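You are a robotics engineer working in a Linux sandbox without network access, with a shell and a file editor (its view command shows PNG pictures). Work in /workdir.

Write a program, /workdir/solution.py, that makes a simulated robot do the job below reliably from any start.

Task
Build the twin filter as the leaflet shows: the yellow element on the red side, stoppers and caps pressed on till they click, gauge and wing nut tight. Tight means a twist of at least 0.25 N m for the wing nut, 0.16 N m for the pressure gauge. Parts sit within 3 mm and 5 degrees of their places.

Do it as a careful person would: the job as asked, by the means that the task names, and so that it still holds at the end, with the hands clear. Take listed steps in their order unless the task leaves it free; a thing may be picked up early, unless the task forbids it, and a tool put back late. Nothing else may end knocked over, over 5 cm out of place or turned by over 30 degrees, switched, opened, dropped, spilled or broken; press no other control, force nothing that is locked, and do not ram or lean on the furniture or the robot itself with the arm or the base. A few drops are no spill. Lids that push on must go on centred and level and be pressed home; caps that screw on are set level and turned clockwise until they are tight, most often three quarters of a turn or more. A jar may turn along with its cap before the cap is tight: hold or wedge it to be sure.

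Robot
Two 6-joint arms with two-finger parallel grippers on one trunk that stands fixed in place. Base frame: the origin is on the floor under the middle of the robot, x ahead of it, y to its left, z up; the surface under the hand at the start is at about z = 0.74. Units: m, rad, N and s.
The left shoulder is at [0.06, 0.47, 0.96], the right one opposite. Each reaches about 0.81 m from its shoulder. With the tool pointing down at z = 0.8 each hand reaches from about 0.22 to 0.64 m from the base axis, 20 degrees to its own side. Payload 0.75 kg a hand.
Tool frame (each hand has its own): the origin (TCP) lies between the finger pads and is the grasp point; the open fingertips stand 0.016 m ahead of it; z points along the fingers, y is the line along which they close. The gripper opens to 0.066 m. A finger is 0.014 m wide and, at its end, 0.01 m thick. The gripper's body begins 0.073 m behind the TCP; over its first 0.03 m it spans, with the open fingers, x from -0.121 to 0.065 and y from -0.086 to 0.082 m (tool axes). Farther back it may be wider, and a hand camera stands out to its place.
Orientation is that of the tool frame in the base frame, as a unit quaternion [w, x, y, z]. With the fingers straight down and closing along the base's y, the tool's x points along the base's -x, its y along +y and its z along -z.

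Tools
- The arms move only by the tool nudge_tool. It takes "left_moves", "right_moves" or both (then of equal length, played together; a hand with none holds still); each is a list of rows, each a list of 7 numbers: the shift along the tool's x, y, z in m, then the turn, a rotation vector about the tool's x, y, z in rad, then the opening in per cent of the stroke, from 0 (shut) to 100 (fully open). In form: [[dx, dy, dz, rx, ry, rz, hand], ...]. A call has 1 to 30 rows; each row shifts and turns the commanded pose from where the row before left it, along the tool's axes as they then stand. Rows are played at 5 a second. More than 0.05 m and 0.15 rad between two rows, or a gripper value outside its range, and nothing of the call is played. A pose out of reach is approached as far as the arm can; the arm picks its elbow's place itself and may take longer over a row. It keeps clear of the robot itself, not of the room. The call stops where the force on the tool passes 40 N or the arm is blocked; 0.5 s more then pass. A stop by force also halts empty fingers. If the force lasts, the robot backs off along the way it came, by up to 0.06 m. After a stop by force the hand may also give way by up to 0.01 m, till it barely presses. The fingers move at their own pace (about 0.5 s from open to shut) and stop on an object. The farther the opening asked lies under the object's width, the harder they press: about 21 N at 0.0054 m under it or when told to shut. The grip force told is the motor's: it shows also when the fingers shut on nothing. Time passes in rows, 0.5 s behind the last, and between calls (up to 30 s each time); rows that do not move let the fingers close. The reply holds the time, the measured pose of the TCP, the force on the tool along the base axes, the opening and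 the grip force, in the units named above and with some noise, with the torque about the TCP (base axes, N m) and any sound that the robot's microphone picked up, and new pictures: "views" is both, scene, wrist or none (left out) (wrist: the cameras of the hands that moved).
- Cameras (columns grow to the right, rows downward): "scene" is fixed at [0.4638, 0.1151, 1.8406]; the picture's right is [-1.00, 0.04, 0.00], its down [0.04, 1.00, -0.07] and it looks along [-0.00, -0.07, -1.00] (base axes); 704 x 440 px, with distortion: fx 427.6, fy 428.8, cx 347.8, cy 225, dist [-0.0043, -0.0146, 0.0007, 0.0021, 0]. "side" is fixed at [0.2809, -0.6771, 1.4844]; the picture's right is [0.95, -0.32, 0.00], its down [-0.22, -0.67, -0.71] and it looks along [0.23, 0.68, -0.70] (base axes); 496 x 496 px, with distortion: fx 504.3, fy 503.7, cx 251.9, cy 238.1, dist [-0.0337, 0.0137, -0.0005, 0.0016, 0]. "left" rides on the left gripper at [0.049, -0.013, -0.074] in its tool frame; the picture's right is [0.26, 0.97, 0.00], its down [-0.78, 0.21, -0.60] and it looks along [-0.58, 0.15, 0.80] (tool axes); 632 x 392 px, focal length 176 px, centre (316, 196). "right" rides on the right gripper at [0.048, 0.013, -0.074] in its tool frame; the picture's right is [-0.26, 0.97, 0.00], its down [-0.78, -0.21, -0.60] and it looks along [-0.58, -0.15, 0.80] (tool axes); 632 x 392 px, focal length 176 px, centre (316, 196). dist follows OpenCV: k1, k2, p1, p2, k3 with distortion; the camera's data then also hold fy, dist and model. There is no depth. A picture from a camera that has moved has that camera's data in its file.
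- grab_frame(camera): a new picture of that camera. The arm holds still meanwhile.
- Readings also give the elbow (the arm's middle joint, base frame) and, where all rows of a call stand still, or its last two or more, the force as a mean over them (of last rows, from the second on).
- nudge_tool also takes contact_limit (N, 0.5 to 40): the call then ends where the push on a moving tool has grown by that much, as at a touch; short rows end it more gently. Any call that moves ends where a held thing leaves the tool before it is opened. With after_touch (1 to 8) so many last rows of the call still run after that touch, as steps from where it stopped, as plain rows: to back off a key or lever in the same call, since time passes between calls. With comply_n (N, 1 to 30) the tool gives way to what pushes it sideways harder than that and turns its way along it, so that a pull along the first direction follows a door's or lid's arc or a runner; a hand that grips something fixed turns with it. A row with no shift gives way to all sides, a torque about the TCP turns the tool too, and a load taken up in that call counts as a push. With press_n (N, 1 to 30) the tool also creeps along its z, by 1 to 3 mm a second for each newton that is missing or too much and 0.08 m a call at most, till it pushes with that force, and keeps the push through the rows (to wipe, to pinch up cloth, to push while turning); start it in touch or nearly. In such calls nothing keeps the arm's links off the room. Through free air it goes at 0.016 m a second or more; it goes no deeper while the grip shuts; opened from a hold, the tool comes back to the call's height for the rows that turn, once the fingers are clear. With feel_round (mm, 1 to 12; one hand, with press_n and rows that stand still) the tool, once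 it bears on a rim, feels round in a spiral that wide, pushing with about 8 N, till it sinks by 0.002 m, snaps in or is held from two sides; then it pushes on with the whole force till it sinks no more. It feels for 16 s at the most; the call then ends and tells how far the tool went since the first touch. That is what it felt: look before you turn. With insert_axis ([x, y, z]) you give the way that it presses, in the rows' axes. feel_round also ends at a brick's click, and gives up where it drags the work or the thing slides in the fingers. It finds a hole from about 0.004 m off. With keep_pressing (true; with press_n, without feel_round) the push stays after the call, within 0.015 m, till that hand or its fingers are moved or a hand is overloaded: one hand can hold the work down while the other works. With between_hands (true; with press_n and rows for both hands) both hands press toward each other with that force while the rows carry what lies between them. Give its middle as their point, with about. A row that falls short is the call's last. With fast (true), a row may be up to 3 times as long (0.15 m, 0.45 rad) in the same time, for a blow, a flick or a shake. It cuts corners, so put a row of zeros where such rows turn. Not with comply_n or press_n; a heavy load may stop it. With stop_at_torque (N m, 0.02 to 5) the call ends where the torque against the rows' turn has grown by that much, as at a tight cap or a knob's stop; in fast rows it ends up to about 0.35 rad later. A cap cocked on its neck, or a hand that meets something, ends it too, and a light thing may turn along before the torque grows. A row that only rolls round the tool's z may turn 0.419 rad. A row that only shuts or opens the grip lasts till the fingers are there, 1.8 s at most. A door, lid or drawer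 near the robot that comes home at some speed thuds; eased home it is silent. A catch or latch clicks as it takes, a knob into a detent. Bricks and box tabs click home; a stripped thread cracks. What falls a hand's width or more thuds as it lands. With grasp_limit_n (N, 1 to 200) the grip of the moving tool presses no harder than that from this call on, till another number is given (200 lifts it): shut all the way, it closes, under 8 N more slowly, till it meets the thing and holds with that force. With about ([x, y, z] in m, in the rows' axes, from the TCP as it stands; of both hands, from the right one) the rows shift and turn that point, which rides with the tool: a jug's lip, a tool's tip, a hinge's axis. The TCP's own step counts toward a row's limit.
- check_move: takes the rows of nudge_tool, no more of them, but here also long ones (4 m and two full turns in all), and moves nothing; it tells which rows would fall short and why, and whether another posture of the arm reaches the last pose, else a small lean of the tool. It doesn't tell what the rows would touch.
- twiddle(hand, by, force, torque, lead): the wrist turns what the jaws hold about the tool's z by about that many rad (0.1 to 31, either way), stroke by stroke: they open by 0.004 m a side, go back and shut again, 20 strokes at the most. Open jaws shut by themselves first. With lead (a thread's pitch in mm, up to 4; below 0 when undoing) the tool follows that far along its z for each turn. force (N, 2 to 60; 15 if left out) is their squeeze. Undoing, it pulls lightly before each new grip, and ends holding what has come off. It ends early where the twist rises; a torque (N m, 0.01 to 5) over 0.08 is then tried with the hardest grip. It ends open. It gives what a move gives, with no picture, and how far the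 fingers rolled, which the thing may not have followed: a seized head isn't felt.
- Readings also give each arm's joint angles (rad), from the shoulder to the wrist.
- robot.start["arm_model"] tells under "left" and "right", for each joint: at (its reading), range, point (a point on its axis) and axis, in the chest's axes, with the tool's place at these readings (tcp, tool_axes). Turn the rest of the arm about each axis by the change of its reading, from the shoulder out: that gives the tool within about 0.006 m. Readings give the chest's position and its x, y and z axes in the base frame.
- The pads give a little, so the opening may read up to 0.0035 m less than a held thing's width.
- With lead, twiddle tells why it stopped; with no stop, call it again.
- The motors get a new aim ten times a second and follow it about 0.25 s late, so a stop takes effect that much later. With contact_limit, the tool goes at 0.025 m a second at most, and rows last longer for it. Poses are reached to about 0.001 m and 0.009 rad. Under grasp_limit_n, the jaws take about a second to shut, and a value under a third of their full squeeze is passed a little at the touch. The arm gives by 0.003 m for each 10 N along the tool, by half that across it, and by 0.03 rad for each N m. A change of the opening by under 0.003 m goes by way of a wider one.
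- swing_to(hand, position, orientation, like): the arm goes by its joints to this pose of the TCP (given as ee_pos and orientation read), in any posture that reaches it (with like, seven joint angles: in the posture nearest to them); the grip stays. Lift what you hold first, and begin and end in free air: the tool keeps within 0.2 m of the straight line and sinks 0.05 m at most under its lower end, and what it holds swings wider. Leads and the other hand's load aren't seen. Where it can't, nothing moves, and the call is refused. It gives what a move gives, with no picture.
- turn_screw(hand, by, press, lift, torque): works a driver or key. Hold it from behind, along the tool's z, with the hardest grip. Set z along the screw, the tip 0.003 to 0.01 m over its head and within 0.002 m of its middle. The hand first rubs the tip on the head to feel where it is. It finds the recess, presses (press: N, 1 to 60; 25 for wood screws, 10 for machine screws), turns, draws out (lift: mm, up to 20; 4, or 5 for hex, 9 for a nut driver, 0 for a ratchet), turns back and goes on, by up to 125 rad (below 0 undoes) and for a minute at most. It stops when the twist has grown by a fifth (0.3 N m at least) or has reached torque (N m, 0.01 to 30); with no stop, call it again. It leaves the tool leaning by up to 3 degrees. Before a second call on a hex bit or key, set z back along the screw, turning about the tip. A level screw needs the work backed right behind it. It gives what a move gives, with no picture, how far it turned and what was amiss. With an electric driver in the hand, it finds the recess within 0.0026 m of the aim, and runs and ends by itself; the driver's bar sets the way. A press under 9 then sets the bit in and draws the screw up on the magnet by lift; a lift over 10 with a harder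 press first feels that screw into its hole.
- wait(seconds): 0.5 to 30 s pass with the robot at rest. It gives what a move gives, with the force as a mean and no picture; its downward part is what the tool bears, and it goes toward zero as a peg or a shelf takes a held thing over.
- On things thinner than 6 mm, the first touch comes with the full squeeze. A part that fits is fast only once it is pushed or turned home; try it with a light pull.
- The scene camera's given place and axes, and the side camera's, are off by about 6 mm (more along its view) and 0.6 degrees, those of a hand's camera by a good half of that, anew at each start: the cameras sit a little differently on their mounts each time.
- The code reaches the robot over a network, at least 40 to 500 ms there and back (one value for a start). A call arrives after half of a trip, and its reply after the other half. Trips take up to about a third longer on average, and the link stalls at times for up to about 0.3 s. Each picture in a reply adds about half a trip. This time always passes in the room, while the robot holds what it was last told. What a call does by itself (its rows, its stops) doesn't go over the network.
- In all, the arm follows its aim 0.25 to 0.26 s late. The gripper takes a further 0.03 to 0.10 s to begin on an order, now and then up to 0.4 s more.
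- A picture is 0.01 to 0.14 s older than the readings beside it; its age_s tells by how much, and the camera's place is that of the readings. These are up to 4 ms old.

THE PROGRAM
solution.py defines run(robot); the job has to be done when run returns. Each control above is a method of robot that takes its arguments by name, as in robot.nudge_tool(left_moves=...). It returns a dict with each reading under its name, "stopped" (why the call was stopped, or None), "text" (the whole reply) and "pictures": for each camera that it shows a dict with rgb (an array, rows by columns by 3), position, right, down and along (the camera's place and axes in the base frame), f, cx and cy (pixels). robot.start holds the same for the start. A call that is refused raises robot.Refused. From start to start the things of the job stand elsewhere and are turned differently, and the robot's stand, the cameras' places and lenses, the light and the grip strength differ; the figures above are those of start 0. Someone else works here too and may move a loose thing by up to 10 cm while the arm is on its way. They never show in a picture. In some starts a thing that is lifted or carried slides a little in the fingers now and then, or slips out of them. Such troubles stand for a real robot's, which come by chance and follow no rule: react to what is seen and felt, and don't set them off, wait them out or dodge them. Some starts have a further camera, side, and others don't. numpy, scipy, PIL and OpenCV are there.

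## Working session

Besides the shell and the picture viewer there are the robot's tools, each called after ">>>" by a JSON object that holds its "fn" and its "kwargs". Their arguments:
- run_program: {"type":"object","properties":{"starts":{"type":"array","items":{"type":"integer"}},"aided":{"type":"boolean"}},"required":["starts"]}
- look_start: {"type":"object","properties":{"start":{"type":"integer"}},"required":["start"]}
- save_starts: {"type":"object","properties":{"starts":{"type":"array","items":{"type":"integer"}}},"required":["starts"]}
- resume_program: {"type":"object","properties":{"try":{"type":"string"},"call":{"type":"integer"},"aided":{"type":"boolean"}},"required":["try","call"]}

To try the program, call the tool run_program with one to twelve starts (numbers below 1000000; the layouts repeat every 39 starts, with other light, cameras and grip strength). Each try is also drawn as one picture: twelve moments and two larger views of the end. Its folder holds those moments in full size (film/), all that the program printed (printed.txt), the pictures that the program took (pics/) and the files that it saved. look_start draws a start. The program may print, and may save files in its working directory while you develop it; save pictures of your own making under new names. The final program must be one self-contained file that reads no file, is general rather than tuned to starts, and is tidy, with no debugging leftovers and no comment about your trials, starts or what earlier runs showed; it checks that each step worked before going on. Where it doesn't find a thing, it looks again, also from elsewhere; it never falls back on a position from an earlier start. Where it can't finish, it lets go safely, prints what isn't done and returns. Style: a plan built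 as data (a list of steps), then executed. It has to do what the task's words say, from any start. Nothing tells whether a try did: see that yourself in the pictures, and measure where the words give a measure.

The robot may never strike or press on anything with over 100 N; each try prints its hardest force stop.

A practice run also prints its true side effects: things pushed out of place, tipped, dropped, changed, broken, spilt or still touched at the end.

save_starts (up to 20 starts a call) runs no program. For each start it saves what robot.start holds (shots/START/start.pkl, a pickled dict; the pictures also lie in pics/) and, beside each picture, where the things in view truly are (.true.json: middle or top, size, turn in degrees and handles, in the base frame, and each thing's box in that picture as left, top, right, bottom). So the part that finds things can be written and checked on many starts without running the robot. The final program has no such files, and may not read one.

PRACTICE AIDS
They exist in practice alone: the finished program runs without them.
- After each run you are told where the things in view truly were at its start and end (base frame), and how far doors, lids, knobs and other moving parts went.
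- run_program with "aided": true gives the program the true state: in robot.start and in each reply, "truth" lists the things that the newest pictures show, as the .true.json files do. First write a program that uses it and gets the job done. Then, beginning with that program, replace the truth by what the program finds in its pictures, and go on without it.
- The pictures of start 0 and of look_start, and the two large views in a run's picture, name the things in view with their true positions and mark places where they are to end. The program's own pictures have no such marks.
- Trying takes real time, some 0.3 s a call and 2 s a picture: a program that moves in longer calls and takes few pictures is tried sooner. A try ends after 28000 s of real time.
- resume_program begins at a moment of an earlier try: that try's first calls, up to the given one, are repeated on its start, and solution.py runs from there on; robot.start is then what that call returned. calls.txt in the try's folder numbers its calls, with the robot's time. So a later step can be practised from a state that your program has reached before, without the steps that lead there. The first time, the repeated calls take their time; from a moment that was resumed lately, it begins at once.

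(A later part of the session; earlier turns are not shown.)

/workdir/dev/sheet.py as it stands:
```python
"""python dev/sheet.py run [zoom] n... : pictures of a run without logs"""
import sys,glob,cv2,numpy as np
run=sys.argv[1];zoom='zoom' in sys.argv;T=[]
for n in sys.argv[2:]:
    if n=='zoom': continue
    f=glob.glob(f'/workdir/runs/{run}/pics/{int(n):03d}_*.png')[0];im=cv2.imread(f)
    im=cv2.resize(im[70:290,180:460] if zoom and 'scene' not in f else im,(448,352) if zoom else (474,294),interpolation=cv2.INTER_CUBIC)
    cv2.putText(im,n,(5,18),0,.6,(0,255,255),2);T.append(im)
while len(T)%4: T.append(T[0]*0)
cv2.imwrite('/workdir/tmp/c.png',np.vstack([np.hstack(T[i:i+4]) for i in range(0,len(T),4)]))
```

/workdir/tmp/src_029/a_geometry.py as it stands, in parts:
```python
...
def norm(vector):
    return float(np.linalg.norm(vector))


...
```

>>> {"fn": "run_program", "kwargs": {"starts": [252,234,235,237,238,225,226,230,232,216,222,224]}}

```text
start 252: the program ran to its end; ended at 2906 s after 1481 calls; force stops 0; side effects: none; picture: runs/029_start252/film.png
truly, at the start (base frame, m): filter base middle [0.372, -0.011, 0.832], turned -37.0 degrees; seal ring middle [0.359, 0.203, 0.756], turned -124.0 degrees; yellow filter element middle [0.515, 0.202, 0.777], turned -27.0 degrees; polished tube middle [0.617, 0.165, 0.797], turned -10.0 degrees; tube lid middle [0.525, -0.211, 0.755], turned -21.0 degrees; seal ring middle [0.453, 0.387, 0.742], turned -69.0 degrees; white filter element middle [0.306, 0.356, 0.777], turned -93.0 degrees; polished tube middle [0.585, -0.022, 0.797], turned 87.0 degrees; tube lid middle [0.658, -0.225, 0.755], turned 116.0 degrees; blue yoke middle [0.425, -0.445, 0.746], turned 141.0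 degrees; green stopper middle [0.5, 0.312, 0.753], turned 101.0 degrees; red port cap middle [0.626, -0.325, 0.749], turned -33.0 degrees; green stopper middle [0.56, 0.273, 0.753], turned 95.0 degrees; blue port cap middle [0.433, -0.411, 0.752], turned 169.0 degrees; wing nut middle [0.314, -0.368, 0.762], turned 134.0 degrees; pressure gauge middle [0.298, -0.25, 0.766], turned 112.0 degrees
truly, at the end (base frame, m): filter base middle [0.363, -0.026, 0.832], turned -38.0 degrees; seal ring middle [0.329, 0.024, 0.772], turned 85.0 degrees; yellow filter element middle [0.329, 0.024, 0.824], turned -50.0 degrees; polished tube middle [0.329, 0.024, 0.832], turned -33.0 degrees; tube lid middle [0.329, 0.024, 0.897], turned 30.0 degrees; seal ring middle [0.42, -0.048, 0.772], turned -79.0 degrees; white filter element middle [0.42, -0.047, 0.824], turned 2.0 degrees; polished tube middle [0.42, -0.047, 0.832], turned 123.0 degrees; tube lid middle [0.42, -0.048, 0.897], turned 168.0 degrees; blue yoke middle [0.373, -0.012, 0.908], turned -38.0 degrees; green stopper middle [0.329, 0.024, 0.865], turned 48.0 degrees; red port cap middle [0.276, -0.004, 0.782], turned 34.0 degrees; green stopper middle [0.42, -0.047, 0.865], turned 48.0 degrees; blue port cap middle [0.405, -0.105, 0.782], turned 53.0 degrees; wing nut middle [0.374, -0.012, 0.927], turned -172.0 degrees; pressure gauge middle [0.341, -0.054, 0.792], turned 11.0 degrees
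Trying again: the blue port cap is not where it was.
Trying again: the blue port cap does not go on.
Trying again: the blue port cap does not go on.
Trying again: the blue port cap lies in another way.
The twin filter is built.

start 234: the program ran to its end; ended at 2649 s after 1207 calls; force stops 0; side effects: none; picture: runs/029_start234/film.png
truly, at the start (base frame, m): filter base middle [0.44, 0.045, 0.832], turned 24.0 degrees; seal ring middle [0.4, 0.274, 0.751], turned 178.0 degrees; yellow filter element middle [0.432, 0.443, 0.777], turned -164.0 degrees; polished tube middle [0.648, 0.132, 0.797], turned 59.0 degrees; tube lid middle [0.659, -0.245, 0.755], turned 40.0 degrees; seal ring middle [0.509, 0.43, 0.742], turned 31.0 degrees; white filter element middle [0.646, 0.209, 0.777], turned 20.0 degrees; polished tube middle [0.689, -0.059, 0.797], turned 3.0 degrees; tube lid middle [0.495, -0.376, 0.755], turned -132.0 degrees; blue yoke middle [0.545, -0.133, 0.757], turned -156.0 degrees; green stopper middle [0.674, 0.27, 0.753], turned -19.0 degrees; red port cap middle [0.638, 0.054, 0.749], turned -73.0 degrees; green stopper middle [0.572, 0.276, 0.753], turned -131.0 degrees; blue port cap middle [0.578, -0.214, 0.749], turned -107.0 degrees; wing nut middle [0.414, -0.139, 0.762], turned -2.0 degrees; pressure gauge middle [0.331, -0.17, 0.757], turned -129.0 degrees
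truly, at the end (base frame, m): filter base middle [0.432, 0.045, 0.832], turned 15.0 degrees; seal ring middle [0.372, 0.048, 0.772], turned 161.0 degrees; yellow filter element middle [0.372, 0.048, 0.824], turned -135.0 degrees; polished tube middle [0.372, 0.048, 0.832], turned 118.0 degrees; tube lid middle [0.484, 0.078, 0.897], turned 84.0 degrees; seal ring middle [0.484, 0.078, 0.772], turned 92.0 degrees; white filter element middle [0.484, 0.078, 0.824], turned -56.0 degrees; polished tube middle [0.484, 0.078, 0.832], turned 51.0 degrees; tube lid middle [0.372, 0.048, 0.897], turned -178.0 degrees; blue yoke middle [0.428, 0.064, 0.908], turned -165.0 degrees; green stopper middle [0.484, 0.078, 0.865], turned -79.0 degrees; red port cap middle [0.362, -0.011, 0.782], turned -33.0 degrees; green stopper middle [0.372, 0.048, 0.865], turned -176.0 degrees; blue port cap middle [0.521, 0.032, 0.782], turned -115.0 degrees; wing nut middle [0.428, 0.063, 0.927], turned -60.0 degrees; pressure gauge middle [0.441, 0.011, 0.792], turned 170.0 degrees
Trying again: the white filter element is not where it was.
The twin filter is built.

start 235: the program ran to its end; ended at 4318 s after 1395 calls; force stops 0; side effects: fu tube1 is still touched; picture: runs/029_start235/film.png
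truly, at the start (base frame, m): filter base middle [0.37, 0.15, 0.832], turned -90.0 degrees; seal ring middle [0.576, 0.319, 0.742], turned 23.0 degrees; yellow filter element middle [0.431, 0.479, 0.777], turned 93.0 degrees; polished tube middle [0.509, 0.135, 0.797], turned 49.0 degrees; tube lid middle [0.557, -0.1, 0.755], turned -103.0 degrees; seal ring middle [0.238, 0.186, 0.742], turned -170.0 degrees; white filter element middle [0.433, 0.359, 0.777], turned -31.0 degrees; polished tube middle [0.254, 0.26, 0.797], turned 178.0 degrees; tube lid middle [0.593, -0.202, 0.755], turned 126.0 degrees; blue yoke middle [0.41, -0.283, 0.751], turned 78.0 degrees; green stopper middle [0.381, 0.543, 0.753], turned -102.0 degrees; red port cap middle [0.492, 0.24, 0.749], turned -20.0 degrees; green stopper middle [0.245, 0.339, 0.762], turned 65.0 degrees; blue port cap middle [0.564, -0.03, 0.749], turned 103.0 degrees; wing nut middle [0.309, -0.123, 0.762], turned -134.0 degrees; pressure gauge middle [0.536, 0.049, 0.757], turned -71.0 degrees
truly, at the end (base frame, m): filter base middle [0.354, 0.157, 0.832], turned -94.0 degrees; seal ring middle [0.376, 0.214, 0.772], turned 33.0 degrees; yellow filter element middle [0.376, 0.214, 0.824], turned 29.0 degrees; polished tube middle [0.376, 0.213, 0.832], turned 59.0 degrees; tube lid middle [0.557, -0.1, 0.755], turned -103.0 degrees; seal ring middle [0.368, 0.098, 0.772], turned 110.0 degrees; white filter element middle [0.368, 0.097, 0.824], turned -65.0 degrees; polished tube middle [0.197, 0.227, 0.764], turned -180.0 degrees; tube lid middle [0.593, -0.202, 0.755], turned 126.0 degrees; blue yoke middle [0.57, -0.376, 0.746], turned -59.0 degrees; green stopper middle [0.376, 0.214, 0.865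], turned -179.0 degrees; red port cap middle [0.324, 0.241, 0.782], turned 5.0 degrees; green stopper middle [0.368, 0.097, 0.865], turned -124.0 degrees; blue port cap middle [0.313, 0.078, 0.782], turned 143.0 degrees; wing nut middle [0.309, -0.123, 0.762], turned -134.0 degrees; pressure gauge middle [0.318, 0.159, 0.792], turned 1.0 degrees
Trying again: the polished tube seems to have moved.
Trying again: the jaws did not close on the green stopper.
Trying again: the left arm was stopped: stopped in row 7 (left hand): the held thing left the tool; the commanded pose is now the measured one.
Trying again: the left fingers met something.
Trying again: the green stopper is not where it was.
Trying again: the green stopper lies in another way.
Trying again: the left fingers met something.
Trying again: the left fingers met something.
Trying again: the left fingers met something.
Trying again: the left fingers met something.
Trying again: the green stopper lies in another way.
Trying again: the polished tube is not where it was.
Trying again: the polished tube is not where it was.
Trying again: no hand can get at the polished tube.
Trying again: no polished tube is in sight.
Trying again: the jaws did not close on the polished tube.
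Trying again: no hand can get at the polished tube.
Trying again: no polished tube is in sight.
Trying again: no polished tube is in sight.
Trying again: no hand can get at the polished tube.
Trying again: no polished tube is in sight.
Trying again: the polished tube is not where it was.
Trying again: the jaws did not close on the polished tube.
Trying again: no hand can get at the polished tube.
Not done: set a tube on the blue side.
Not done: put a lid on the red side.
Not done: put a lid on the blue side.
Not done: lay the yoke over the rod and the lids.
Not done: screw on the wing nut.

start 237: the program ran to its end; ended at 2866 s after 1352 calls; force stops 0; side effects: none; picture: runs/029_start237/film.png
truly, at the start (base frame, m): filter base middle [0.47, -0.05, 0.832], turned -90.0 degrees; seal ring middle [0.452, 0.331, 0.742], turned -91.0 degrees; yellow filter element middle [0.358, -0.036, 0.777], turned -119.0 degrees; polished tube middle [0.642, 0.246, 0.797], turned 69.0 degrees; tube lid middle [0.545, -0.316, 0.755], turned 77.0 degrees; seal ring middle [0.645, 0.119, 0.742], turned 116.0 degrees; white filter element middle [0.549, 0.322, 0.777], turned -102.0 degrees; polished tube middle [0.687, -0.024, 0.797], turned 87.0 degrees; tube lid middle [0.629, -0.21, 0.755], turned 22.0 degrees; blue yoke middle [0.528, -0.451, 0.751], turned 169.0 degrees; green stopper middle [0.446, 0.217, 0.762], turned 96.0 degrees; red port cap middle [0.523, -0.416, 0.749], turned 74.0 degrees; green stopper middle [0.324, -0.104, 0.753], turned -152.0 degrees; blue port cap middle [0.701, -0.226, 0.749], turned 133.0 degrees; wing nut middle [0.408, -0.409, 0.762], turned 70.0 degrees; pressure gauge middle [0.327, -0.446, 0.757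], turned -98.0 degrees
truly, at the end (base frame, m): filter base middle [0.468, -0.048, 0.832], turned -91.0 degrees; seal ring middle [0.487, 0.009, 0.772], turned -16.0 degrees; yellow filter element middle [0.487, 0.01, 0.824], turned -107.0 degrees; polished tube middle [0.487, 0.01, 0.832], turned 36.0 degrees; tube lid middle [0.487, 0.01, 0.897], turned 46.0 degrees; seal ring middle [0.485, -0.106, 0.772], turned 116.0 degrees; white filter element middle [0.485, -0.107, 0.824], turned -30.0 degrees; polished tube middle [0.485, -0.106, 0.832], turned 152.0 degrees; tube lid middle [0.485, -0.106, 0.897], turned 37.0 degrees; blue yoke middle [0.486, -0.048, 0.908], turned 89.0 degrees; green stopper middle [0.487, 0.01, 0.865], turned 56.0 degrees; red port cap middle [0.433, 0.034, 0.782], turned 25.0 degrees; green stopper middle [0.485, -0.107, 0.865], turned -153.0 degrees; blue port cap middle [0.43, -0.13, 0.782], turned -127.0 degrees; wing nut middle [0.486, -0.049, 0.927], turned -160.0 degrees; pressure gauge middle [0.432, -0.048, 0.792], turned 111.0 degrees
Trying again: the right arm was stopped: stopped in row 7 (right hand): the held thing left the tool; the commanded pose is now the measured one.
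The twin filter is built.

start 238: the program ran to its end; ended at 2123 s after 1132 calls; force stops 0; side effects: none; picture: runs/029_start238/film.png
truly, at the start (base frame, m): filter base middle [0.325, -0.054, 0.832], turned 63.0 degrees; seal ring middle [0.555, 0.166, 0.742], turned -106.0 degrees; yellow filter element middle [0.545, 0.322, 0.777], turned -175.0 degrees; polished tube middle [0.519, 0.08, 0.797], turned 101.0 degrees; tube lid middle [0.446, -0.266, 0.755], turned 146.0 degrees; seal ring middle [0.424, 0.228, 0.747], turned -89.0 degrees; white filter element middle [0.461, 0.317, 0.777], turned -87.0 degrees; polished tube middle [0.507, -0.004, 0.797], turned -119.0 degrees; tube lid middle [0.453, -0.443, 0.755], turned -60.0 degrees; blue yoke middle [0.36, -0.354, 0.76], turned -177.0 degrees; green stopper middle [0.276, 0.324, 0.753], turned -148.0 degrees; red port cap middle [0.623, -0.285, 0.749], turned 98.0 degrees; green stopper middle [0.303, 0.22, 0.763], turned -57.0 degrees; blue port cap middle [0.516, -0.193, 0.749], turned -124.0 degrees; wing nut middle [0.247, -0.375, 0.762], turned -173.0 degrees; pressure gauge middle [0.505, -0.356, 0.757], turned 70.0 degrees
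truly, at the end (base frame, m): filter base middle [0.327, -0.057, 0.832], turned 63.0 degrees; seal ring middle [0.338, 0.003, 0.772], turned -104.0 degrees; yellow filter element middle [0.284, -0.101, 0.824], turned -81.0 degrees; polished tube middle [0.338, 0.002, 0.832], turned 74.0 degrees; tube lid middle [0.284, -0.1, 0.897], turned 179.0 degrees; seal ring middle [0.284, -0.101, 0.772], turned 164.0 degrees; white filter element middle [0.337, 0.002, 0.824], turned -144.0 degrees; polished tube middle [0.284, -0.1, 0.832], turned -146.0 degrees; tube lid middle [0.337, 0.002, 0.897], turned 2.0 degrees; blue yoke middle [0.31, -0.049, 0.908], turned -117.0 degrees; green stopper middle [0.284, -0.101, 0.865], turned 44.0 degrees; red port cap middle [0.321, -0.146, 0.782], turned 54.0 degrees; green stopper middle [0.337, 0.002, 0.865], turned -82.0 degrees; blue port cap middle [0.396, -0.001, 0.782], turned -106.0 degrees; wing nut middle [0.311, -0.049, 0.927], turned -156.0 degrees; pressure gauge middle [0.359, -0.074, 0.792], turned 28.0 degrees
The twin filter is built.

start 225: the program ran to its end; ended at 2127 s after 1058 calls; force stops 0; side effects: none; picture: runs/029_start225/film.png
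truly, at the start (base frame, m): filter base middle [0.413, -0.107, 0.832], turned -90.0 degrees; seal ring middle [0.448, 0.246, 0.748], turned 76.0 degrees; yellow filter element middle [0.602, 0.015, 0.777], turned -143.0 degrees; polished tube middle [0.506, 0.078, 0.797], turned 71.0 degrees; tube lid middle [0.674, -0.418, 0.755], turned -166.0 degrees; seal ring middle [0.535, 0.255, 0.742], turned -175.0 degrees; white filter element middle [0.615, -0.084, 0.777], turned 158.0 degrees; polished tube middle [0.538, -0.108, 0.797], turned -163.0 degrees; tube lid middle [0.609, -0.268, 0.755], turned 157.0 degrees; blue yoke middle [0.4, -0.334, 0.76], turned -171.0 degrees; green stopper middle [0.403, 0.135, 0.763], turned 71.0 degrees; red port cap middle [0.537, -0.03, 0.749], turned -93.0 degrees; green stopper middle [0.376, 0.271, 0.753], turned 37.0 degrees; blue port cap middle [0.532, -0.246, 0.749], turned -169.0 degrees; wing nut middle [0.468, -0.54, 0.753], turned -176.0 degrees; pressure gauge middle [0.27, -0.035, 0.757], turned -21.0 degrees
truly, at the end (base frame, m): filter base middle [0.415, -0.107, 0.832], turned -90.0 degrees; seal ring middle [0.433, -0.05, 0.772], turned -42.0 degrees; yellow filter element middle [0.433, -0.049, 0.824], turned 140.0 degrees; polished tube middle [0.433, -0.165, 0.832], turned 147.0 degrees; tube lid middle [0.433, -0.165, 0.897], turned -137.0 degrees; seal ring middle [0.432, -0.166, 0.772], turned -147.0 degrees; white filter element middle [0.432, -0.165, 0.824], turned -111.0 degrees; polished tube middle [0.433, -0.049, 0.832], turned -117.0 degrees; tube lid middle [0.434, -0.049, 0.897], turned -174.0 degrees; blue yoke middle [0.434, -0.107, 0.908], turned -90.0 degrees; green stopper middle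 [0.433, -0.049, 0.865], turned -77.0 degrees; red port cap middle [0.379, -0.025, 0.782], turned -165.0 degrees; green stopper middle [0.432, -0.165, 0.865], turned 139.0 degrees; blue port cap middle [0.378, -0.189, 0.782], turned 179.0 degrees; wing nut middle [0.433, -0.108, 0.927], turned -104.0 degrees; pressure gauge middle [0.379, -0.107, 0.792], turned -172.0 degrees
The twin filter is built.

start 226: the program ran to its end; ended at 2252 s after 1145 calls; force stops 0; side effects: none; picture: runs/029_start226/film.png
truly, at the start (base frame, m): filter base middle [0.39, -0.164, 0.832], turned 81.0 degrees; seal ring middle [0.481, 0.239, 0.742], turned -51.0 degrees; yellow filter element middle [0.433, 0.029, 0.777], turned -18.0 degrees; polished tube middle [0.563, -0.11, 0.797], turned 20.0 degrees; tube lid middle [0.532, -0.359, 0.755], turned 0.0 degrees; seal ring middle [0.248, -0.125, 0.742], turned 14.0 degrees; white filter element middle [0.264, 0.282, 0.777], turned 19.0 degrees; polished tube middle [0.556, -0.197, 0.797], turned 73.0 degrees; tube lid middle [0.521, -0.455, 0.755], turned -90.0 degrees; blue yoke middle [0.43, -0.528, 0.746], turned -93.0 degrees; green stopper middle [0.239, -0.019, 0.753], turned 163.0 degrees; red port cap middle [0.457, -0.574, 0.749], turned 92.0 degrees; green stopper middle [0.527, -0.033, 0.753], turned 121.0 degrees; blue port cap middle [0.549, -0.271, 0.749], turned 5.0 degrees; wing nut middle [0.264, -0.557, 0.753], turned 151.0 degrees; pressure gauge middle [0.228, -0.402, 0.757], turned 160.0 degrees
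truly, at the end (base frame, m): filter base middle [0.382, -0.17, 0.832], turned 80.0 degrees; seal ring middle [0.375, -0.11, 0.772], turned 14.0 degrees; yellow filter element middle [0.354, -0.224, 0.824], turned 34.0 degrees; polished tube middle [0.375, -0.109, 0.832], turned 53.0 degrees; tube lid middle [0.354, -0.224, 0.897], turned 20.0 degrees; seal ring middle [0.354, -0.224, 0.772], turned -56.0 degrees; white filter element middle [0.374, -0.109, 0.824], turned 159.0 degrees; polished tube middle [0.354, -0.223, 0.832], turned 109.0 degrees; tube lid middle [0.375, -0.11, 0.897], turned -44.0 degrees; blue yoke middle [0.364, -0.167, 0.908], turned 80.0 degrees; green stopper middle [0.354, -0.224, 0.865], turned 47.0 degrees; red port cap middle [0.402, -0.257, 0.782], turned 158.0 degrees; green stopper middle [0.374, -0.109, 0.865], turned 80.0 degrees; blue port cap middle [0.432, -0.096, 0.782], turned 19.0 degrees; wing nut middle [0.364, -0.167, 0.927], turned 99.0 degrees; pressure gauge middle [0.417, -0.176, 0.792], turned -165.0 degrees
Trying again: no hand can get at the wing nut.
The twin filter is built.

start 230: the program ran to its end; ended at 3275 s after 1390 calls; force stops 0; side effects: none; picture: runs/029_start230/film.png
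truly, at the start (base frame, m): filter base middle [0.433, -0.007, 0.832], turned -92.0 degrees; seal ring middle [0.294, 0.112, 0.742], turned -72.0 degrees; yellow filter element middle [0.63, -0.018, 0.777], turned 17.0 degrees; polished tube middle [0.64, 0.084, 0.797], turned 37.0 degrees; tube lid middle [0.511, -0.225, 0.755], turned -84.0 degrees; seal ring middle [0.601, 0.306, 0.742], turned 174.0 degrees; white filter element middle [0.564, -0.068, 0.777], turned 165.0 degrees; polished tube middle [0.562, -0.138, 0.797], turned -82.0 degrees; tube lid middle [0.559, -0.363, 0.755], turned 1.0 degrees; blue yoke middle [0.432, -0.292, 0.765], turned -76.0 degrees; green stopper middle [0.443, 0.181, 0.753], turned 109.0 degrees; red port cap middle [0.443, -0.407, 0.749], turned -75.0 degrees; green stopper middle [0.554, 0.186, 0.753], turned -168.0 degrees; blue port cap middle [0.668, -0.2, 0.749], turned -123.0 degrees; wing nut middle [0.279, -0.333, 0.753], turned -14.0 degrees; pressure gauge middle [0.283, -0.169, 0.757], turned -81.0 degrees
truly, at the end (base frame, m): filter base middle [0.425, -0.014, 0.832], turned -91.0 degrees; seal ring middle [0.444, 0.044, 0.772], turned -123.0 degrees; yellow filter element middle [0.444, 0.044, 0.824], turned -17.0 degrees; polished tube middle [0.441, -0.073, 0.832], turned -10.0 degrees; tube lid middle [0.444, 0.044, 0.897], turned -131.0 degrees; seal ring middle [0.442, -0.072, 0.772], turned 75.0 degrees; white filter element middle [0.441, -0.073, 0.824], turned -89.0 degrees; polished tube middle [0.444, 0.043, 0.832], turned -25.0 degrees; tube lid middle [0.441, -0.073, 0.897], turned 62.0 degrees; blue yoke middle [0.442, -0.014, 0.908], turned 89.0 degrees; green stopper middle [0.444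, 0.044, 0.865], turned 98.0 degrees; red port cap middle [0.391, 0.069, 0.782], turned -170.0 degrees; green stopper middle [0.441, -0.073, 0.865], turned -125.0 degrees; blue port cap middle [0.387, -0.095, 0.782], turned -4.0 degrees; wing nut middle [0.443, -0.015, 0.927], turned -141.0 degrees; pressure gauge middle [0.389, -0.013, 0.792], turned 9.0 degrees
Trying again: the right arm was stopped: stopped in row 16 (right hand): the held thing left the tool; the commanded pose is now the measured one.
The twin filter is built.

start 232: the program ran to its end; ended at 2683 s after 1298 calls; force stops 0; side effects: none; picture: runs/029_start232/film.png
truly, at the start (base frame, m): filter base middle [0.408, -0.166, 0.832], turned -91.0 degrees; seal ring middle [0.444, 0.228, 0.742], turned 115.0 degrees; yellow filter element middle [0.295, -0.19, 0.777], turned -16.0 degrees; polished tube middle [0.55, -0.146, 0.797], turned 21.0 degrees; tube lid middle [0.648, -0.363, 0.755], turned -10.0 degrees; seal ring middle [0.574, 0.079, 0.742], turned 98.0 degrees; white filter element middle [0.388, 0.303, 0.777], turned -108.0 degrees; polished tube middle [0.49, -0.391, 0.797], turned -77.0 degrees; tube lid middle [0.4, -0.599, 0.755], turned -74.0 degrees; blue yoke middle [0.59, -0.272, 0.76], turned -10.0 degrees; green stopper middle [0.459, 0.015, 0.753], turned 115.0 degrees; red port cap middle [0.642, -0.177, 0.749], turned 23.0 degrees; green stopper middle [0.548, 0.148, 0.753], turned 88.0 degrees; blue port cap middle [0.562, -0.258, 0.749], turned -178.0 degrees; wing nut middle [0.292, -0.494, 0.756], turned 165.0 degrees; pressure gauge middle [0.631, -0.455, 0.757], turned -174.0 degrees
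truly, at the end (base frame, m): filter base middle [0.407, -0.169, 0.832], turned -90.0 degrees; seal ring middle [0.425, -0.11, 0.772], turned -24.0 degrees; yellow filter element middle [0.425, -0.111, 0.824], turned -15.0 degrees; polished tube middle [0.425, -0.227, 0.832], turned 35.0 degrees; tube lid middle [0.426, -0.226, 0.897], turned 4.0 degrees; seal ring middle [0.425, -0.226, 0.772], turned 172.0 degrees; white filter element middle [0.425, -0.227, 0.824], turned -78.0 degrees; polished tube middle [0.425, -0.111, 0.832], turned -39.0 degrees; tube lid middle [0.425, -0.11, 0.897], turned -24.0 degrees; blue yoke middle [0.424, -0.169, 0.908], turned 90.0 degrees; green stopper middle [0.425, -0.111, 0.865], turned 87.0 degrees; red port cap middle [0.371, -0.087, 0.782], turned 83.0 degrees; green stopper middle [0.425, -0.227, 0.865], turned 42.0 degrees; blue port cap middle [0.371, -0.251, 0.782], turned 131.0 degrees; wing nut middle [0.425, -0.169, 0.927], turned -134.0 degrees; pressure gauge middle [0.371, -0.169, 0.792], turned -95.0 degrees
Trying again: the red port cap does not click.
Trying again: the polished tube seems to have moved.
The twin filter is built.

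start 216: the program ran to its end; ended at 2528 s after 1254 calls; force stops 0; side effects: none; picture: runs/029_start216/film.png
truly, at the start (base frame, m): filter base middle [0.42, -0.05, 0.832], turned -90.0 degrees; seal ring middle [0.56, 0.319, 0.742], turned -53.0 degrees; yellow filter element middle [0.42, 0.359, 0.777], turned 153.0 degrees; polished tube middle [0.604, -0.254, 0.797], turned -104.0 degrees; tube lid middle [0.67, -0.409, 0.755], turned -2.0 degrees; seal ring middle [0.543, 0.053, 0.742], turned 98.0 degrees; white filter element middle [0.542, 0.135, 0.777], turned 80.0 degrees; polished tube middle [0.608, -0.134, 0.797], turned -15.0 degrees; tube lid middle [0.482, -0.285, 0.755], turned 146.0 degrees; blue yoke middle [0.352, -0.29, 0.755], turned -92.0 degrees; green stopper middle [0.504, 0.19, 0.753], turned 167.0 degrees; red port cap middle [0.468, -0.208, 0.749], turned 125.0 degrees; green stopper middle [0.268, 0.012, 0.753], turned -130.0 degrees; blue port cap middle [0.311, -0.086, 0.749], turned -150.0 degrees; wing nut middle [0.307, -0.255, 0.762], turned -103.0 degrees; pressure gauge middle [0.35, -0.455, 0.757], turned 20.0 degrees
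truly, at the end (base frame, m): filter base middle [0.419, -0.05, 0.832], turned -91.0 degrees; seal ring middle [0.438, 0.008, 0.772], turned -169.0 degrees; yellow filter element middle [0.438, 0.007, 0.824], turned -163.0 degrees; polished tube middle [0.437, -0.108, 0.832], turned -76.0 degrees; tube lid middle [0.437, -0.109, 0.897], turned 48.0 degrees; seal ring middle [0.437, -0.108, 0.772], turned 54.0 degrees; white filter element middle [0.437, -0.109, 0.824], turned 155.0 degrees; polished tube middle [0.439, 0.007, 0.832], turned 29.0 degrees; tube lid middle [0.438, 0.007, 0.897], turned 79.0 degrees; blue yoke middle [0.437, -0.052, 0.908], turned -91.0 degrees; green stopper middle [0.437, -0.109, 0.865], turned -117.0 degrees; red port cap middle [0.384, 0.032, 0.782], turned 154.0 degrees; green stopper middle [0.438, 0.007, 0.865], turned -86.0 degrees; blue port cap middle [0.382, -0.132, 0.782], turned -179.0 degrees; wing nut middle [0.437, -0.051, 0.927], turned 141.0 degrees; pressure gauge middle [0.383, -0.05, 0.792], turned -87.0 degrees
Trying again: the tube lid seems to have moved.
Trying again: the right arm was stopped: stopped in row 13 (right hand): the held thing left the tool; the commanded pose is now the measured one.
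The twin filter is built.

start 222: the program ran to its end; ended at 2264 s after 1204 calls; force stops 0; side effects: none; picture: runs/029_start222/film.png
truly, at the start (base frame, m): filter base middle [0.386, 0.033, 0.832], turned -89.0 degrees; seal ring middle [0.443, 0.396, 0.742], turned -90.0 degrees; yellow filter element middle [0.587, 0.302, 0.777], turned 54.0 degrees; polished tube middle [0.577, 0.144, 0.797], turned -62.0 degrees; tube lid middle [0.688, -0.218, 0.755], turned 71.0 degrees; seal ring middle [0.345, 0.288, 0.76], turned -93.0 degrees; white filter element middle [0.328, 0.196, 0.777], turned -135.0 degrees; polished tube middle [0.583, 0.228, 0.797], turned 67.0 degrees; tube lid middle [0.479, -0.305, 0.755], turned -131.0 degrees; blue yoke middle [0.544, 0.027, 0.746], turned 139.0 degrees; green stopper middle [0.364, 0.412, 0.762], turned -1.0 degrees; red port cap middle [0.606, 0.015, 0.749], turned -100.0 degrees; green stopper middle [0.447, 0.261, 0.753], turned -135.0 degrees; blue port cap middle [0.226, -0.055, 0.749], turned 148.0 degrees; wing nut middle [0.245, 0.031, 0.753], turned 44.0 degrees; pressure gauge middle [0.473, -0.198, 0.757], turned 145.0 degrees
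truly, at the end (base frame, m): filter base middle [0.382, 0.029, 0.832], turned -88.0 degrees; seal ring middle [0.403, -0.027, 0.772], turned 15.0 degrees; yellow filter element middle [0.398, 0.088, 0.824], turned 55.0 degrees; polished tube middle [0.398, 0.088, 0.832], turned -135.0 degrees; tube lid middle [0.403, -0.027, 0.897], turned 89.0 degrees; seal ring middle [0.398, 0.088, 0.772], turned -31.0 degrees; white filter element middle [0.403, -0.027, 0.824], turned 152.0 degrees; polished tube middle [0.402, -0.027, 0.832], turned 25.0 degrees; tube lid middle [0.399, 0.088, 0.897], turned 173.0 degrees; blue yoke middle [0.401, 0.031, 0.908], turned 92.0 degrees; green stopper middle [0.403, -0.027, 0.865], turned 88.0 degrees; red port cap middle [0.343, 0.11, 0.782], turned -37.0 degrees; green stopper middle [0.398, 0.088, 0.865], turned -161.0 degrees; blue port cap middle [0.349, -0.054, 0.782], turned -16.0 degrees; wing nut middle [0.4, 0.03, 0.927], turned -131.0 degrees; pressure gauge middle [0.346, 0.028, 0.792], turned -94.0 degrees
Trying again: the red port cap does not click.
The twin filter is built.

start 224: the program ran to its end; ended at 4211 s after 1696 calls; force stops 0; side effects: none; picture: runs/029_start224/film.png
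truly, at the start (base frame, m): filter base middle [0.398, 0.015, 0.832], turned -89.0 degrees; seal ring middle [0.575, 0.318, 0.742], turned -31.0 degrees; yellow filter element middle [0.594, 0.167, 0.777], turned 47.0 degrees; polished tube middle [0.56, 0.084, 0.797], turned -113.0 degrees; tube lid middle [0.533, -0.177, 0.755], turned -68.0 degrees; seal ring middle [0.348, 0.385, 0.742], turned -138.0 degrees; white filter element middle [0.499, 0.239, 0.777], turned -47.0 degrees; polished tube middle [0.528, -0.039, 0.797], turned -152.0 degrees; tube lid middle [0.537, -0.387, 0.755], turned 10.0 degrees; blue yoke middle [0.389, -0.358, 0.755], turned -78.0 degrees; green stopper middle [0.524, 0.173, 0.753], turned 150.0 degrees; red port cap middle [0.612, -0.017, 0.749], turned -108.0 degrees; green stopper middle [0.279, -0.046, 0.753], turned -106.0 degrees; blue port cap middle [0.617, -0.221, 0.749], turned 139.0 degrees; wing nut middle [0.312, -0.405, 0.749], turned 171.0 degrees; pressure gauge middle [0.516, -0.271, 0.757], turned -71.0 degrees
truly, at the end (base frame, m): filter base middle [0.396, 0.019, 0.832], turned -89.0 degrees; seal ring middle [0.414, 0.077, 0.772], turned -120.0 degrees; yellow filter element middle [0.413, 0.077, 0.824], turned 31.0 degrees; polished tube middle [0.414, 0.078, 0.832], turned -109.0 degrees; tube lid middle [0.416, -0.038, 0.897], turned -53.0 degrees; seal ring middle [0.415, -0.038, 0.772], turned 46.0 degrees; white filter element middle [0.416, -0.039, 0.824], turned 76.0 degrees; polished tube middle [0.416, -0.038, 0.832], turned -146.0 degrees; tube lid middle [0.414, 0.078, 0.897], turned 151.0 degrees; blue yoke middle [0.415, 0.02, 0.908], turned 91.0 degrees; green stopper middle [0.416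, -0.039, 0.865], turned 79.0 degrees; red port cap middle [0.359, 0.1, 0.782], turned -123.0 degrees; green stopper middle [0.413, 0.077, 0.865], turned -75.0 degrees; blue port cap middle [0.362, -0.064, 0.782], turned -145.0 degrees; wing nut middle [0.414, 0.019, 0.927], turned -133.0 degrees; pressure gauge middle [0.36, 0.018, 0.792], turned 13.0 degrees
Trying again: the seal ring cannot be fitted as it is held.
Trying again: the green stopper is not where it was.
Trying again: the right arm was stopped: stopped in row 3 (right hand): the held thing left the tool; the commanded pose is now the measured one.
Trying again: the right arm was stopped: stopped in row 30 (right hand): the held thing left the tool; the commanded pose is now the measured one.
Trying again: no hand can get at the wing nut.
Trying again: the wing nut had to be pushed into the open.
Trying again: no hand can get at the wing nut.
Trying again: the wing nut had to be pushed into the open.
Trying again: no hand can get at the wing nut.
Trying again: the wing nut had to be pushed into the open.
Trying again: no hand can get at the wing nut.
Trying again: the wing nut had to be pushed into the open.
Trying again: no hand can get at the wing nut.
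Trying again: the wing nut had to be pushed into the open.
The twin filter is built.
```

```bash
cd /workdir; cmp solution.py tmp/built_029.py && echo same; python - <<'EOF'
import cv2,numpy as np
T=[]
for s in (252,234,235,237,238,225,226,230,232,216,222,224):
    im=cv2.imread(f'runs/029_start{s}/film.png')[600:1000,0:640].copy()
    cv2.putText(im,str(s),(5,30),0,1,(0,255,255),2);T.append(im)
cv2.imwrite('tmp/ends.png',np.vstack([np.hstack(T[i:i+3]) for i in range(0,12,3)]))
EOF
ls runs/029_start235/film | head -20; ls runs/029_start235/pics | grep scene.png | tr '\n' ' '
```

```text
same
00_0s.png
01_333s.png
02_1032s.png
03_1895s.png
04_2395s.png
05_2813s.png
06_3237s.png
07_3455s.png
08_3699s.png
09_3942s.png
10_4114s.png
11_4318s.png
000_scene.png 006_scene.png 060_scene.png 081_scene.png 1001_scene.png 1053_scene.png 1057_scene.png 1075_scene.png 1079_scene.png 1097_scene.png 1098_scene.png 1117_scene.png 1135_scene.png 1159_scene.png 1160_scene.png 1175_scene.png 1193_scene.png 1206_scene.png 1223_scene.png 1239_scene.png 1240_scene.png 1258_scene.png 1275_scene.png 1276_scene.png 1292_scene.png 1308_scene.png 1309_scene.png 1326_scene.png 1327_scene.png 1342_scene.png 1358_scene.png 1359_scene.png 1375_scene.png 1379_scene.png 1397_scene.png 1414_scene.png 1426_scene.png 1445_scene.png 345_scene.png 385_scene.png 418_scene.png 470_scene.png 477_scene.png 497_scene.png 546_scene.png 587_scene.png 627_scene.png 664_scene.png 677_scene.png 697_scene.png 714_scene.png 730_scene.png 745_scene.png 762_scene.png 770_scene.png 788_scene.png 792_scene.png 807_scene.png 824_scene.png 844_scene.png 859_scene.png 876_scene.png 890_scene.png 909_scene.png 922_scene.png 940_scene.png 944_scene.png 972_scene.png 
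```

View /workdir/runs/029_start235/film.png

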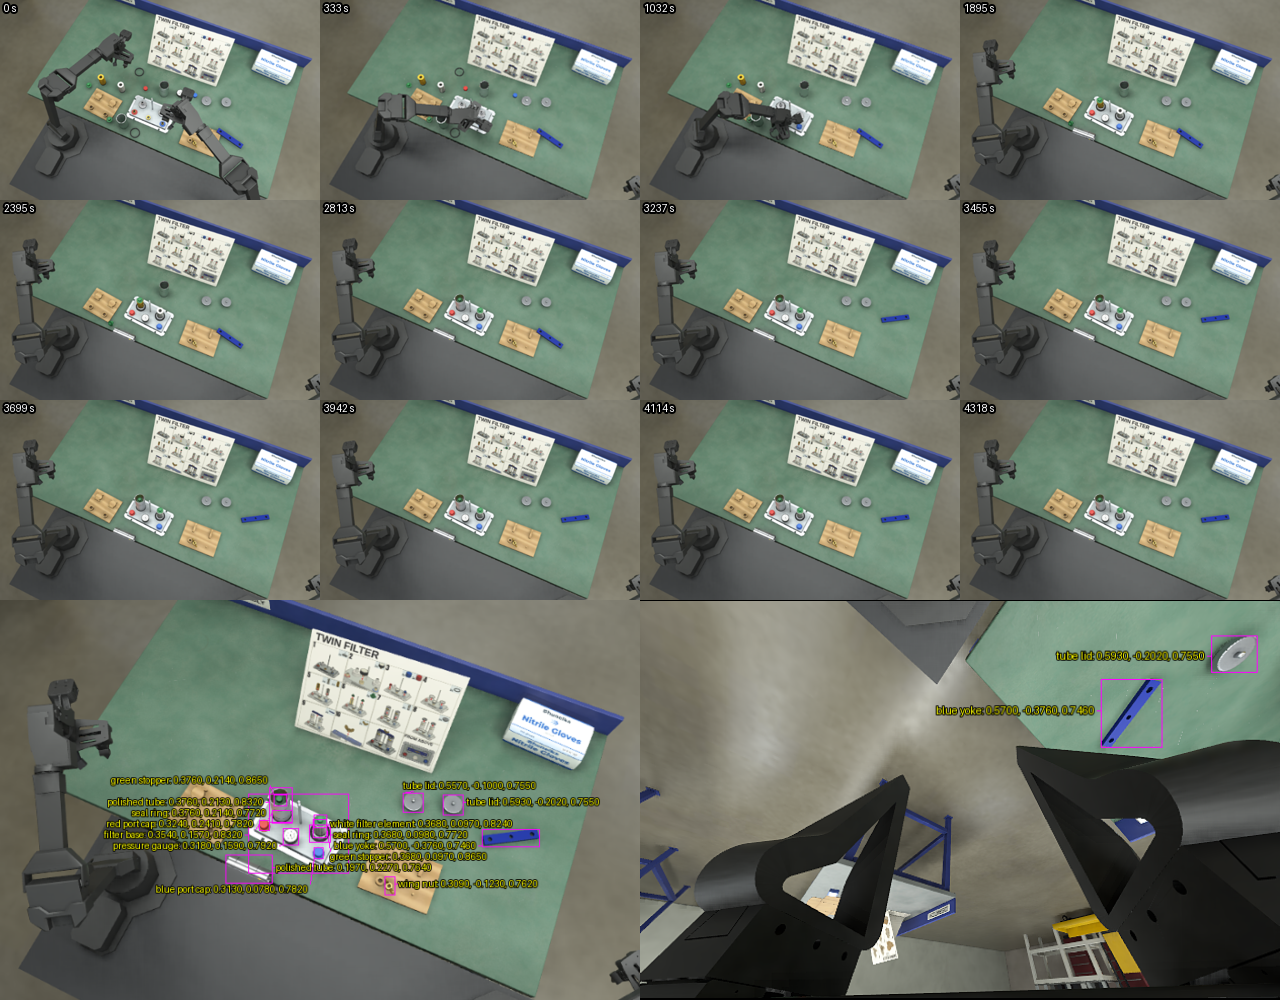

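View /workdir/tmp/ends.png

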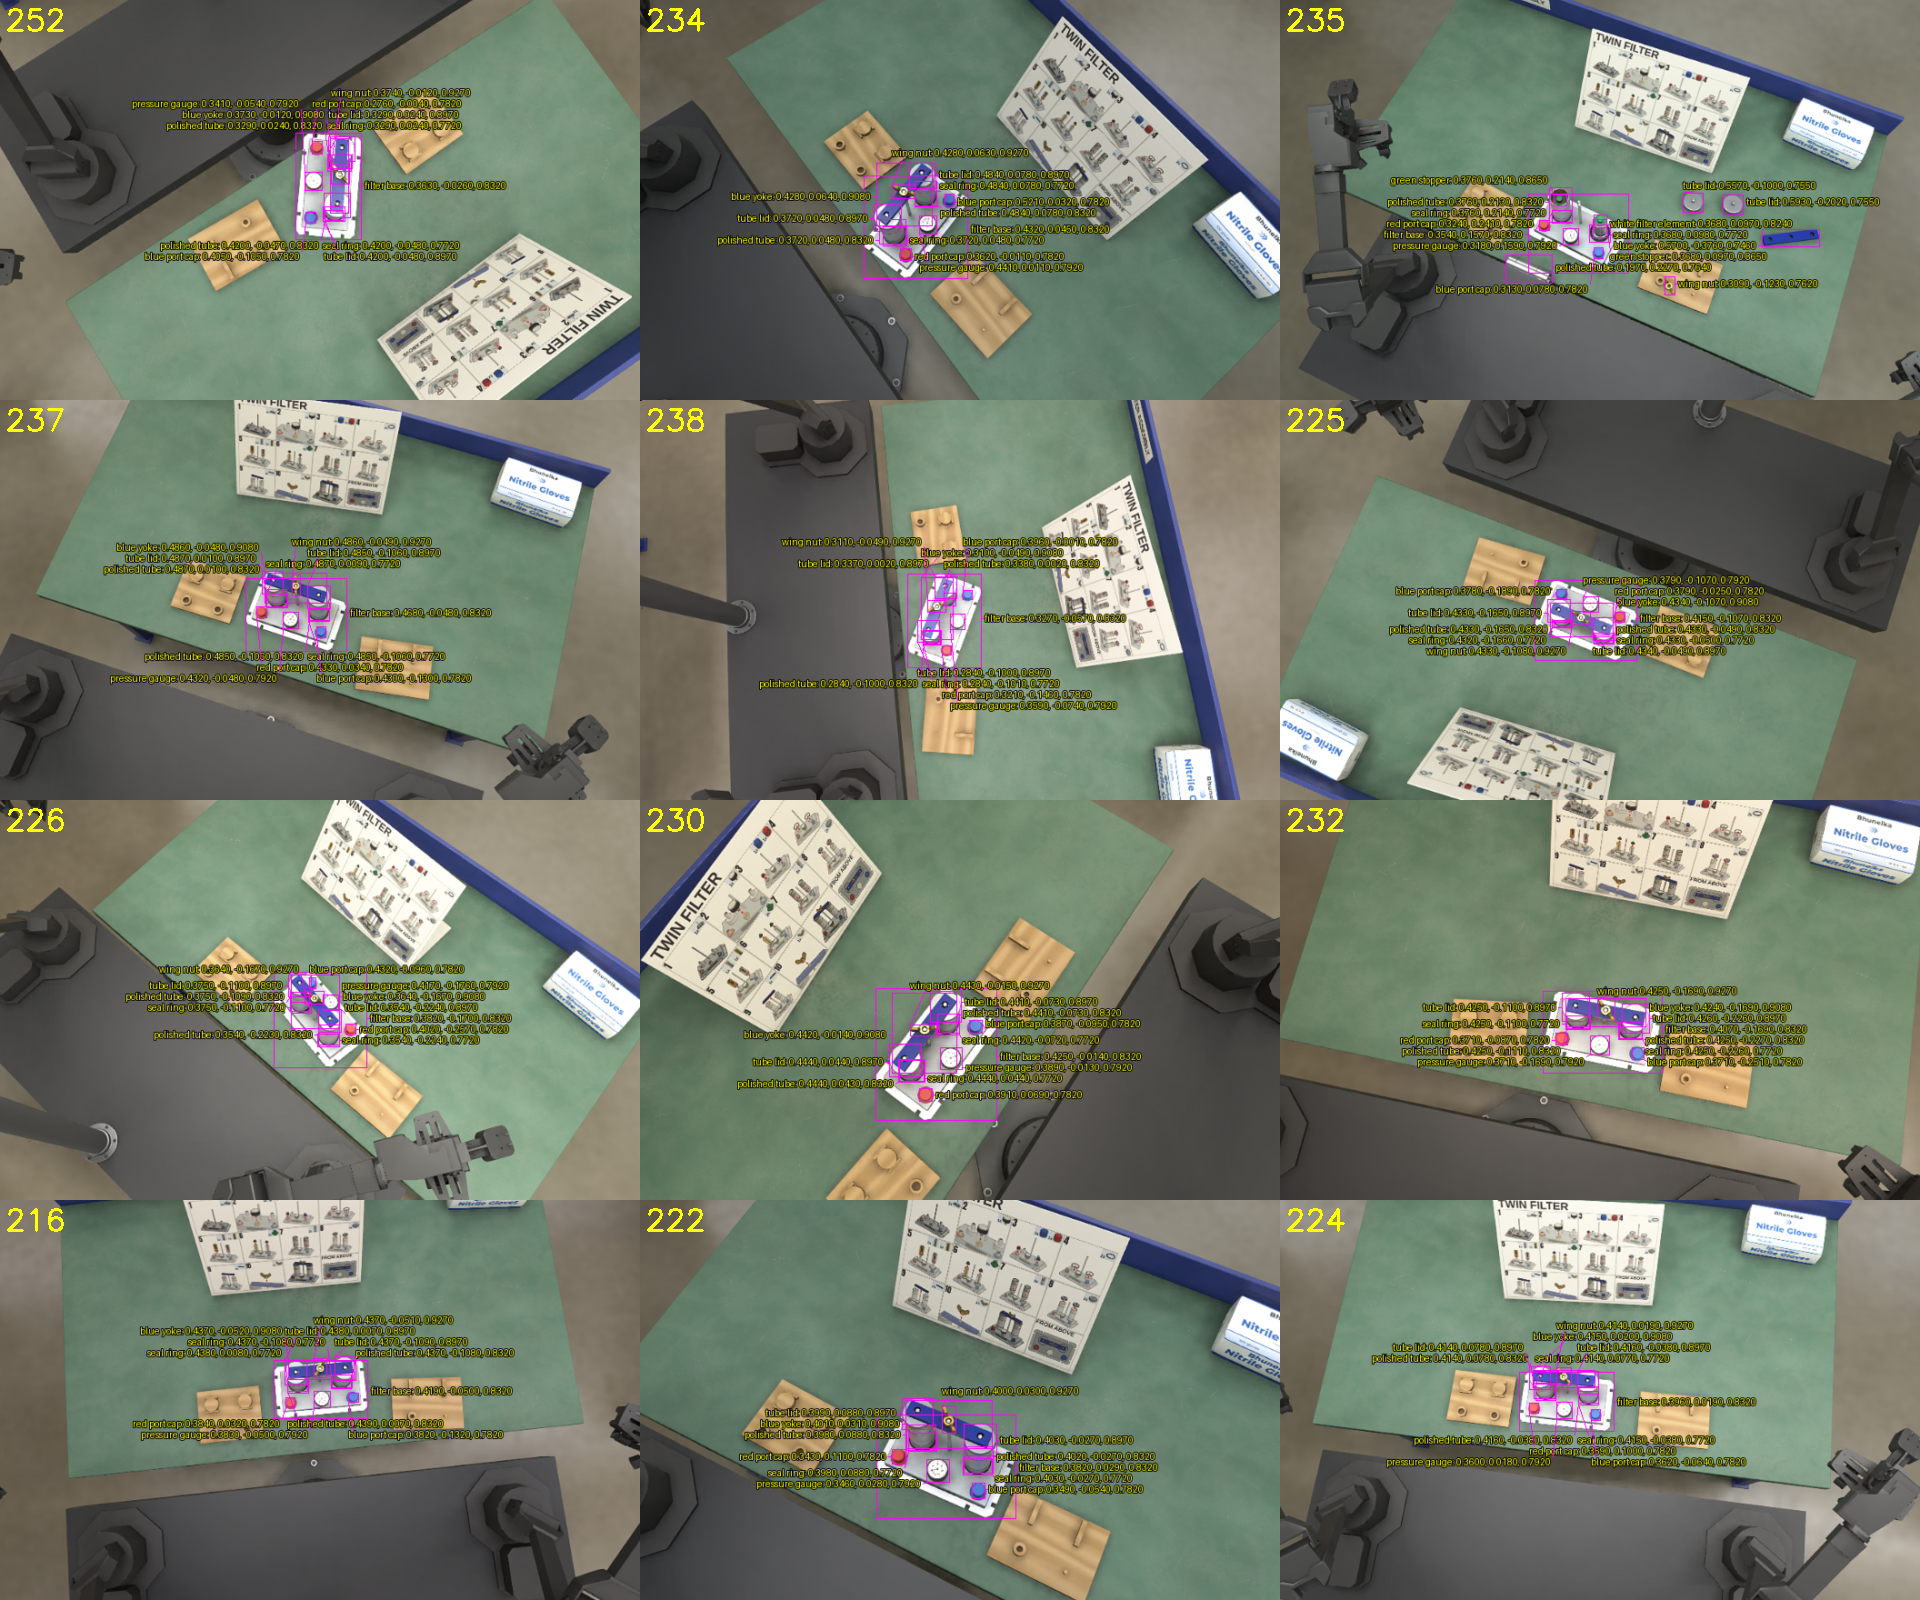

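```bash
cd /workdir; ls runs/029_start235/pics | grep png | sort -n | awk -F_ '$1+0>=415 && $1+0<=500' | tr '\n' ' '; python dev/sheet.py 029_start235 $(ls runs/029_start235/pics | grep png | sort -n | awk -F_ '$1+0>=415 && $1+0<=477 {print $1+0}' | head -24)
cat > tmp/meas.py <<'EOF'
import numpy as np
# base x,y,yaw ; ring,ring,yellow,white,tube,tube,lid,lid,stopper,stopper,yoke,nut,red,blue,gauge  (mm, from the run's true end positions)
R={
252:(363,-26,-38,[(329,24),(420,-48),(329,24),(420,-47),(329,24),(420,-47),(329,24),(420,-48),(329,24),(420,-47),(373,-12),(374,-12),(276,-4),(405,-105),(341,-54)]),
234:(432,45,15,[(372,48),(484,78),(372,48),(484,78),(372,48),(484,78),(372,48),(484,78),(372,48),(484,78),(428,64),(428,63),(362,-11),(521,32),(441,11)]),
237:(468,-48,-91,[(487,9),(485,-106),(487,10),(485,-107),(487,10),(485,-106),(487,10),(485,-106),(487,10),(485,-107),(486,-48),(486,-49),(433,34),(430,-130),(432,-48)]),
238:(327,-57,63,[(284,-101),(338,3),(284,-101),(337,2),(284,-100),(338,2),(284,-100),(337,2),(284,-101),(337,2),(310,-49),(311,-49),(321,-146),(396,-1),(359,-74)]),
225:(415,-107,-90,[(433,-50),(432,-166),(433,-49),(432,-165),(433,-49),(433,-165),(434,-49),(433,-165),(433,-49),(432,-165),(434,-107),(433,-108),(379,-25),(378,-189),(379,-107)]),
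226:(382,-170,80,[(354,-224),(375,-110),(354,-224),(374,-109),(354,-223),(375,-109),(354,-224),(375,-110),(354,-224),(374,-109),(364,-167),(364,-167),(402,-257),(432,-96),(417,-176)]),
230:(425,-14,-91,[(444,44),(442,-72),(444,44),(441,-73),(444,43),(441,-73),(444,44),(441,-73),(444,44),(441,-73),(442,-14),(443,-15),(391,69),(387,-95),(389,-13)]),
232:(407,-169,-90,[(425,-110),(425,-226),(425,-111),(425,-227),(425,-111),(425,-227),(425,-110),(426,-226),(425,-111),(425,-227),(424,-169),(425,-169),(371,-87),(371,-251),(371,-169)]),
216:(419,-50,-91,[(438,8),(437,-108),(438,7),(437,-109),(439,7),(437,-108),(438,7),(437,-109),(438,7),(437,-109),(437,-52),(437,-51),(384,32),(382,-132),(383,-50)]),
222:(382,29,-88,[(398,88),(403,-27),(398,88),(403,-27),(398,88),(402,-27),(399,88),(403,-27),(398,88),(403,-27),(401,31),(400,30),(343,110),(349,-54),(346,28)]),
224:(396,19,-89,[(414,77),(415,-38),(413,77),(416,-39),(414,78),(416,-38),(414,78),(416,-38),(413,77),(416,-39),(415,20),(414,19),(359,100),(362,-64),(360,18)])}
W=np.array([(-58,17.8),(58,17.8)]*5+[(0,17.8)]*2+[(-82,-36),(82,-36),(0,-36)])
for s,(x,y,a,P) in R.items():
    a=np.radians(a);M=np.array([[np.cos(a),-np.sin(a)],[np.sin(a),np.cos(a)]])
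    print(s,'%.1f'%np.linalg.norm((np.array(P)-(x,y))@M-W,axis=1).max(),end=' | ')
EOF
echo; python tmp/meas.py
```

```text
418_scene.png 420_left.png 422_left.png 433_left.png 435_left.png 437_left.png 446_left.png 448_left.png 450_left.png 452_left.png 454_left.png 463_left.png 467_left.png 470_scene.png 473_left.png 477_scene.png 480_left.png 482_left.png 484_left.png 488_right.png 490_right.png 492_right.png 497_scene.png 500_left.png 
252 1.0 | 234 1.9 | 237 0.9 | 238 1.1 | 225 1.3 | 226 1.2 | 230 1.1 | 232 1.6 | 216 1.7 | 222 1.8 | 224 1.4 | 
```

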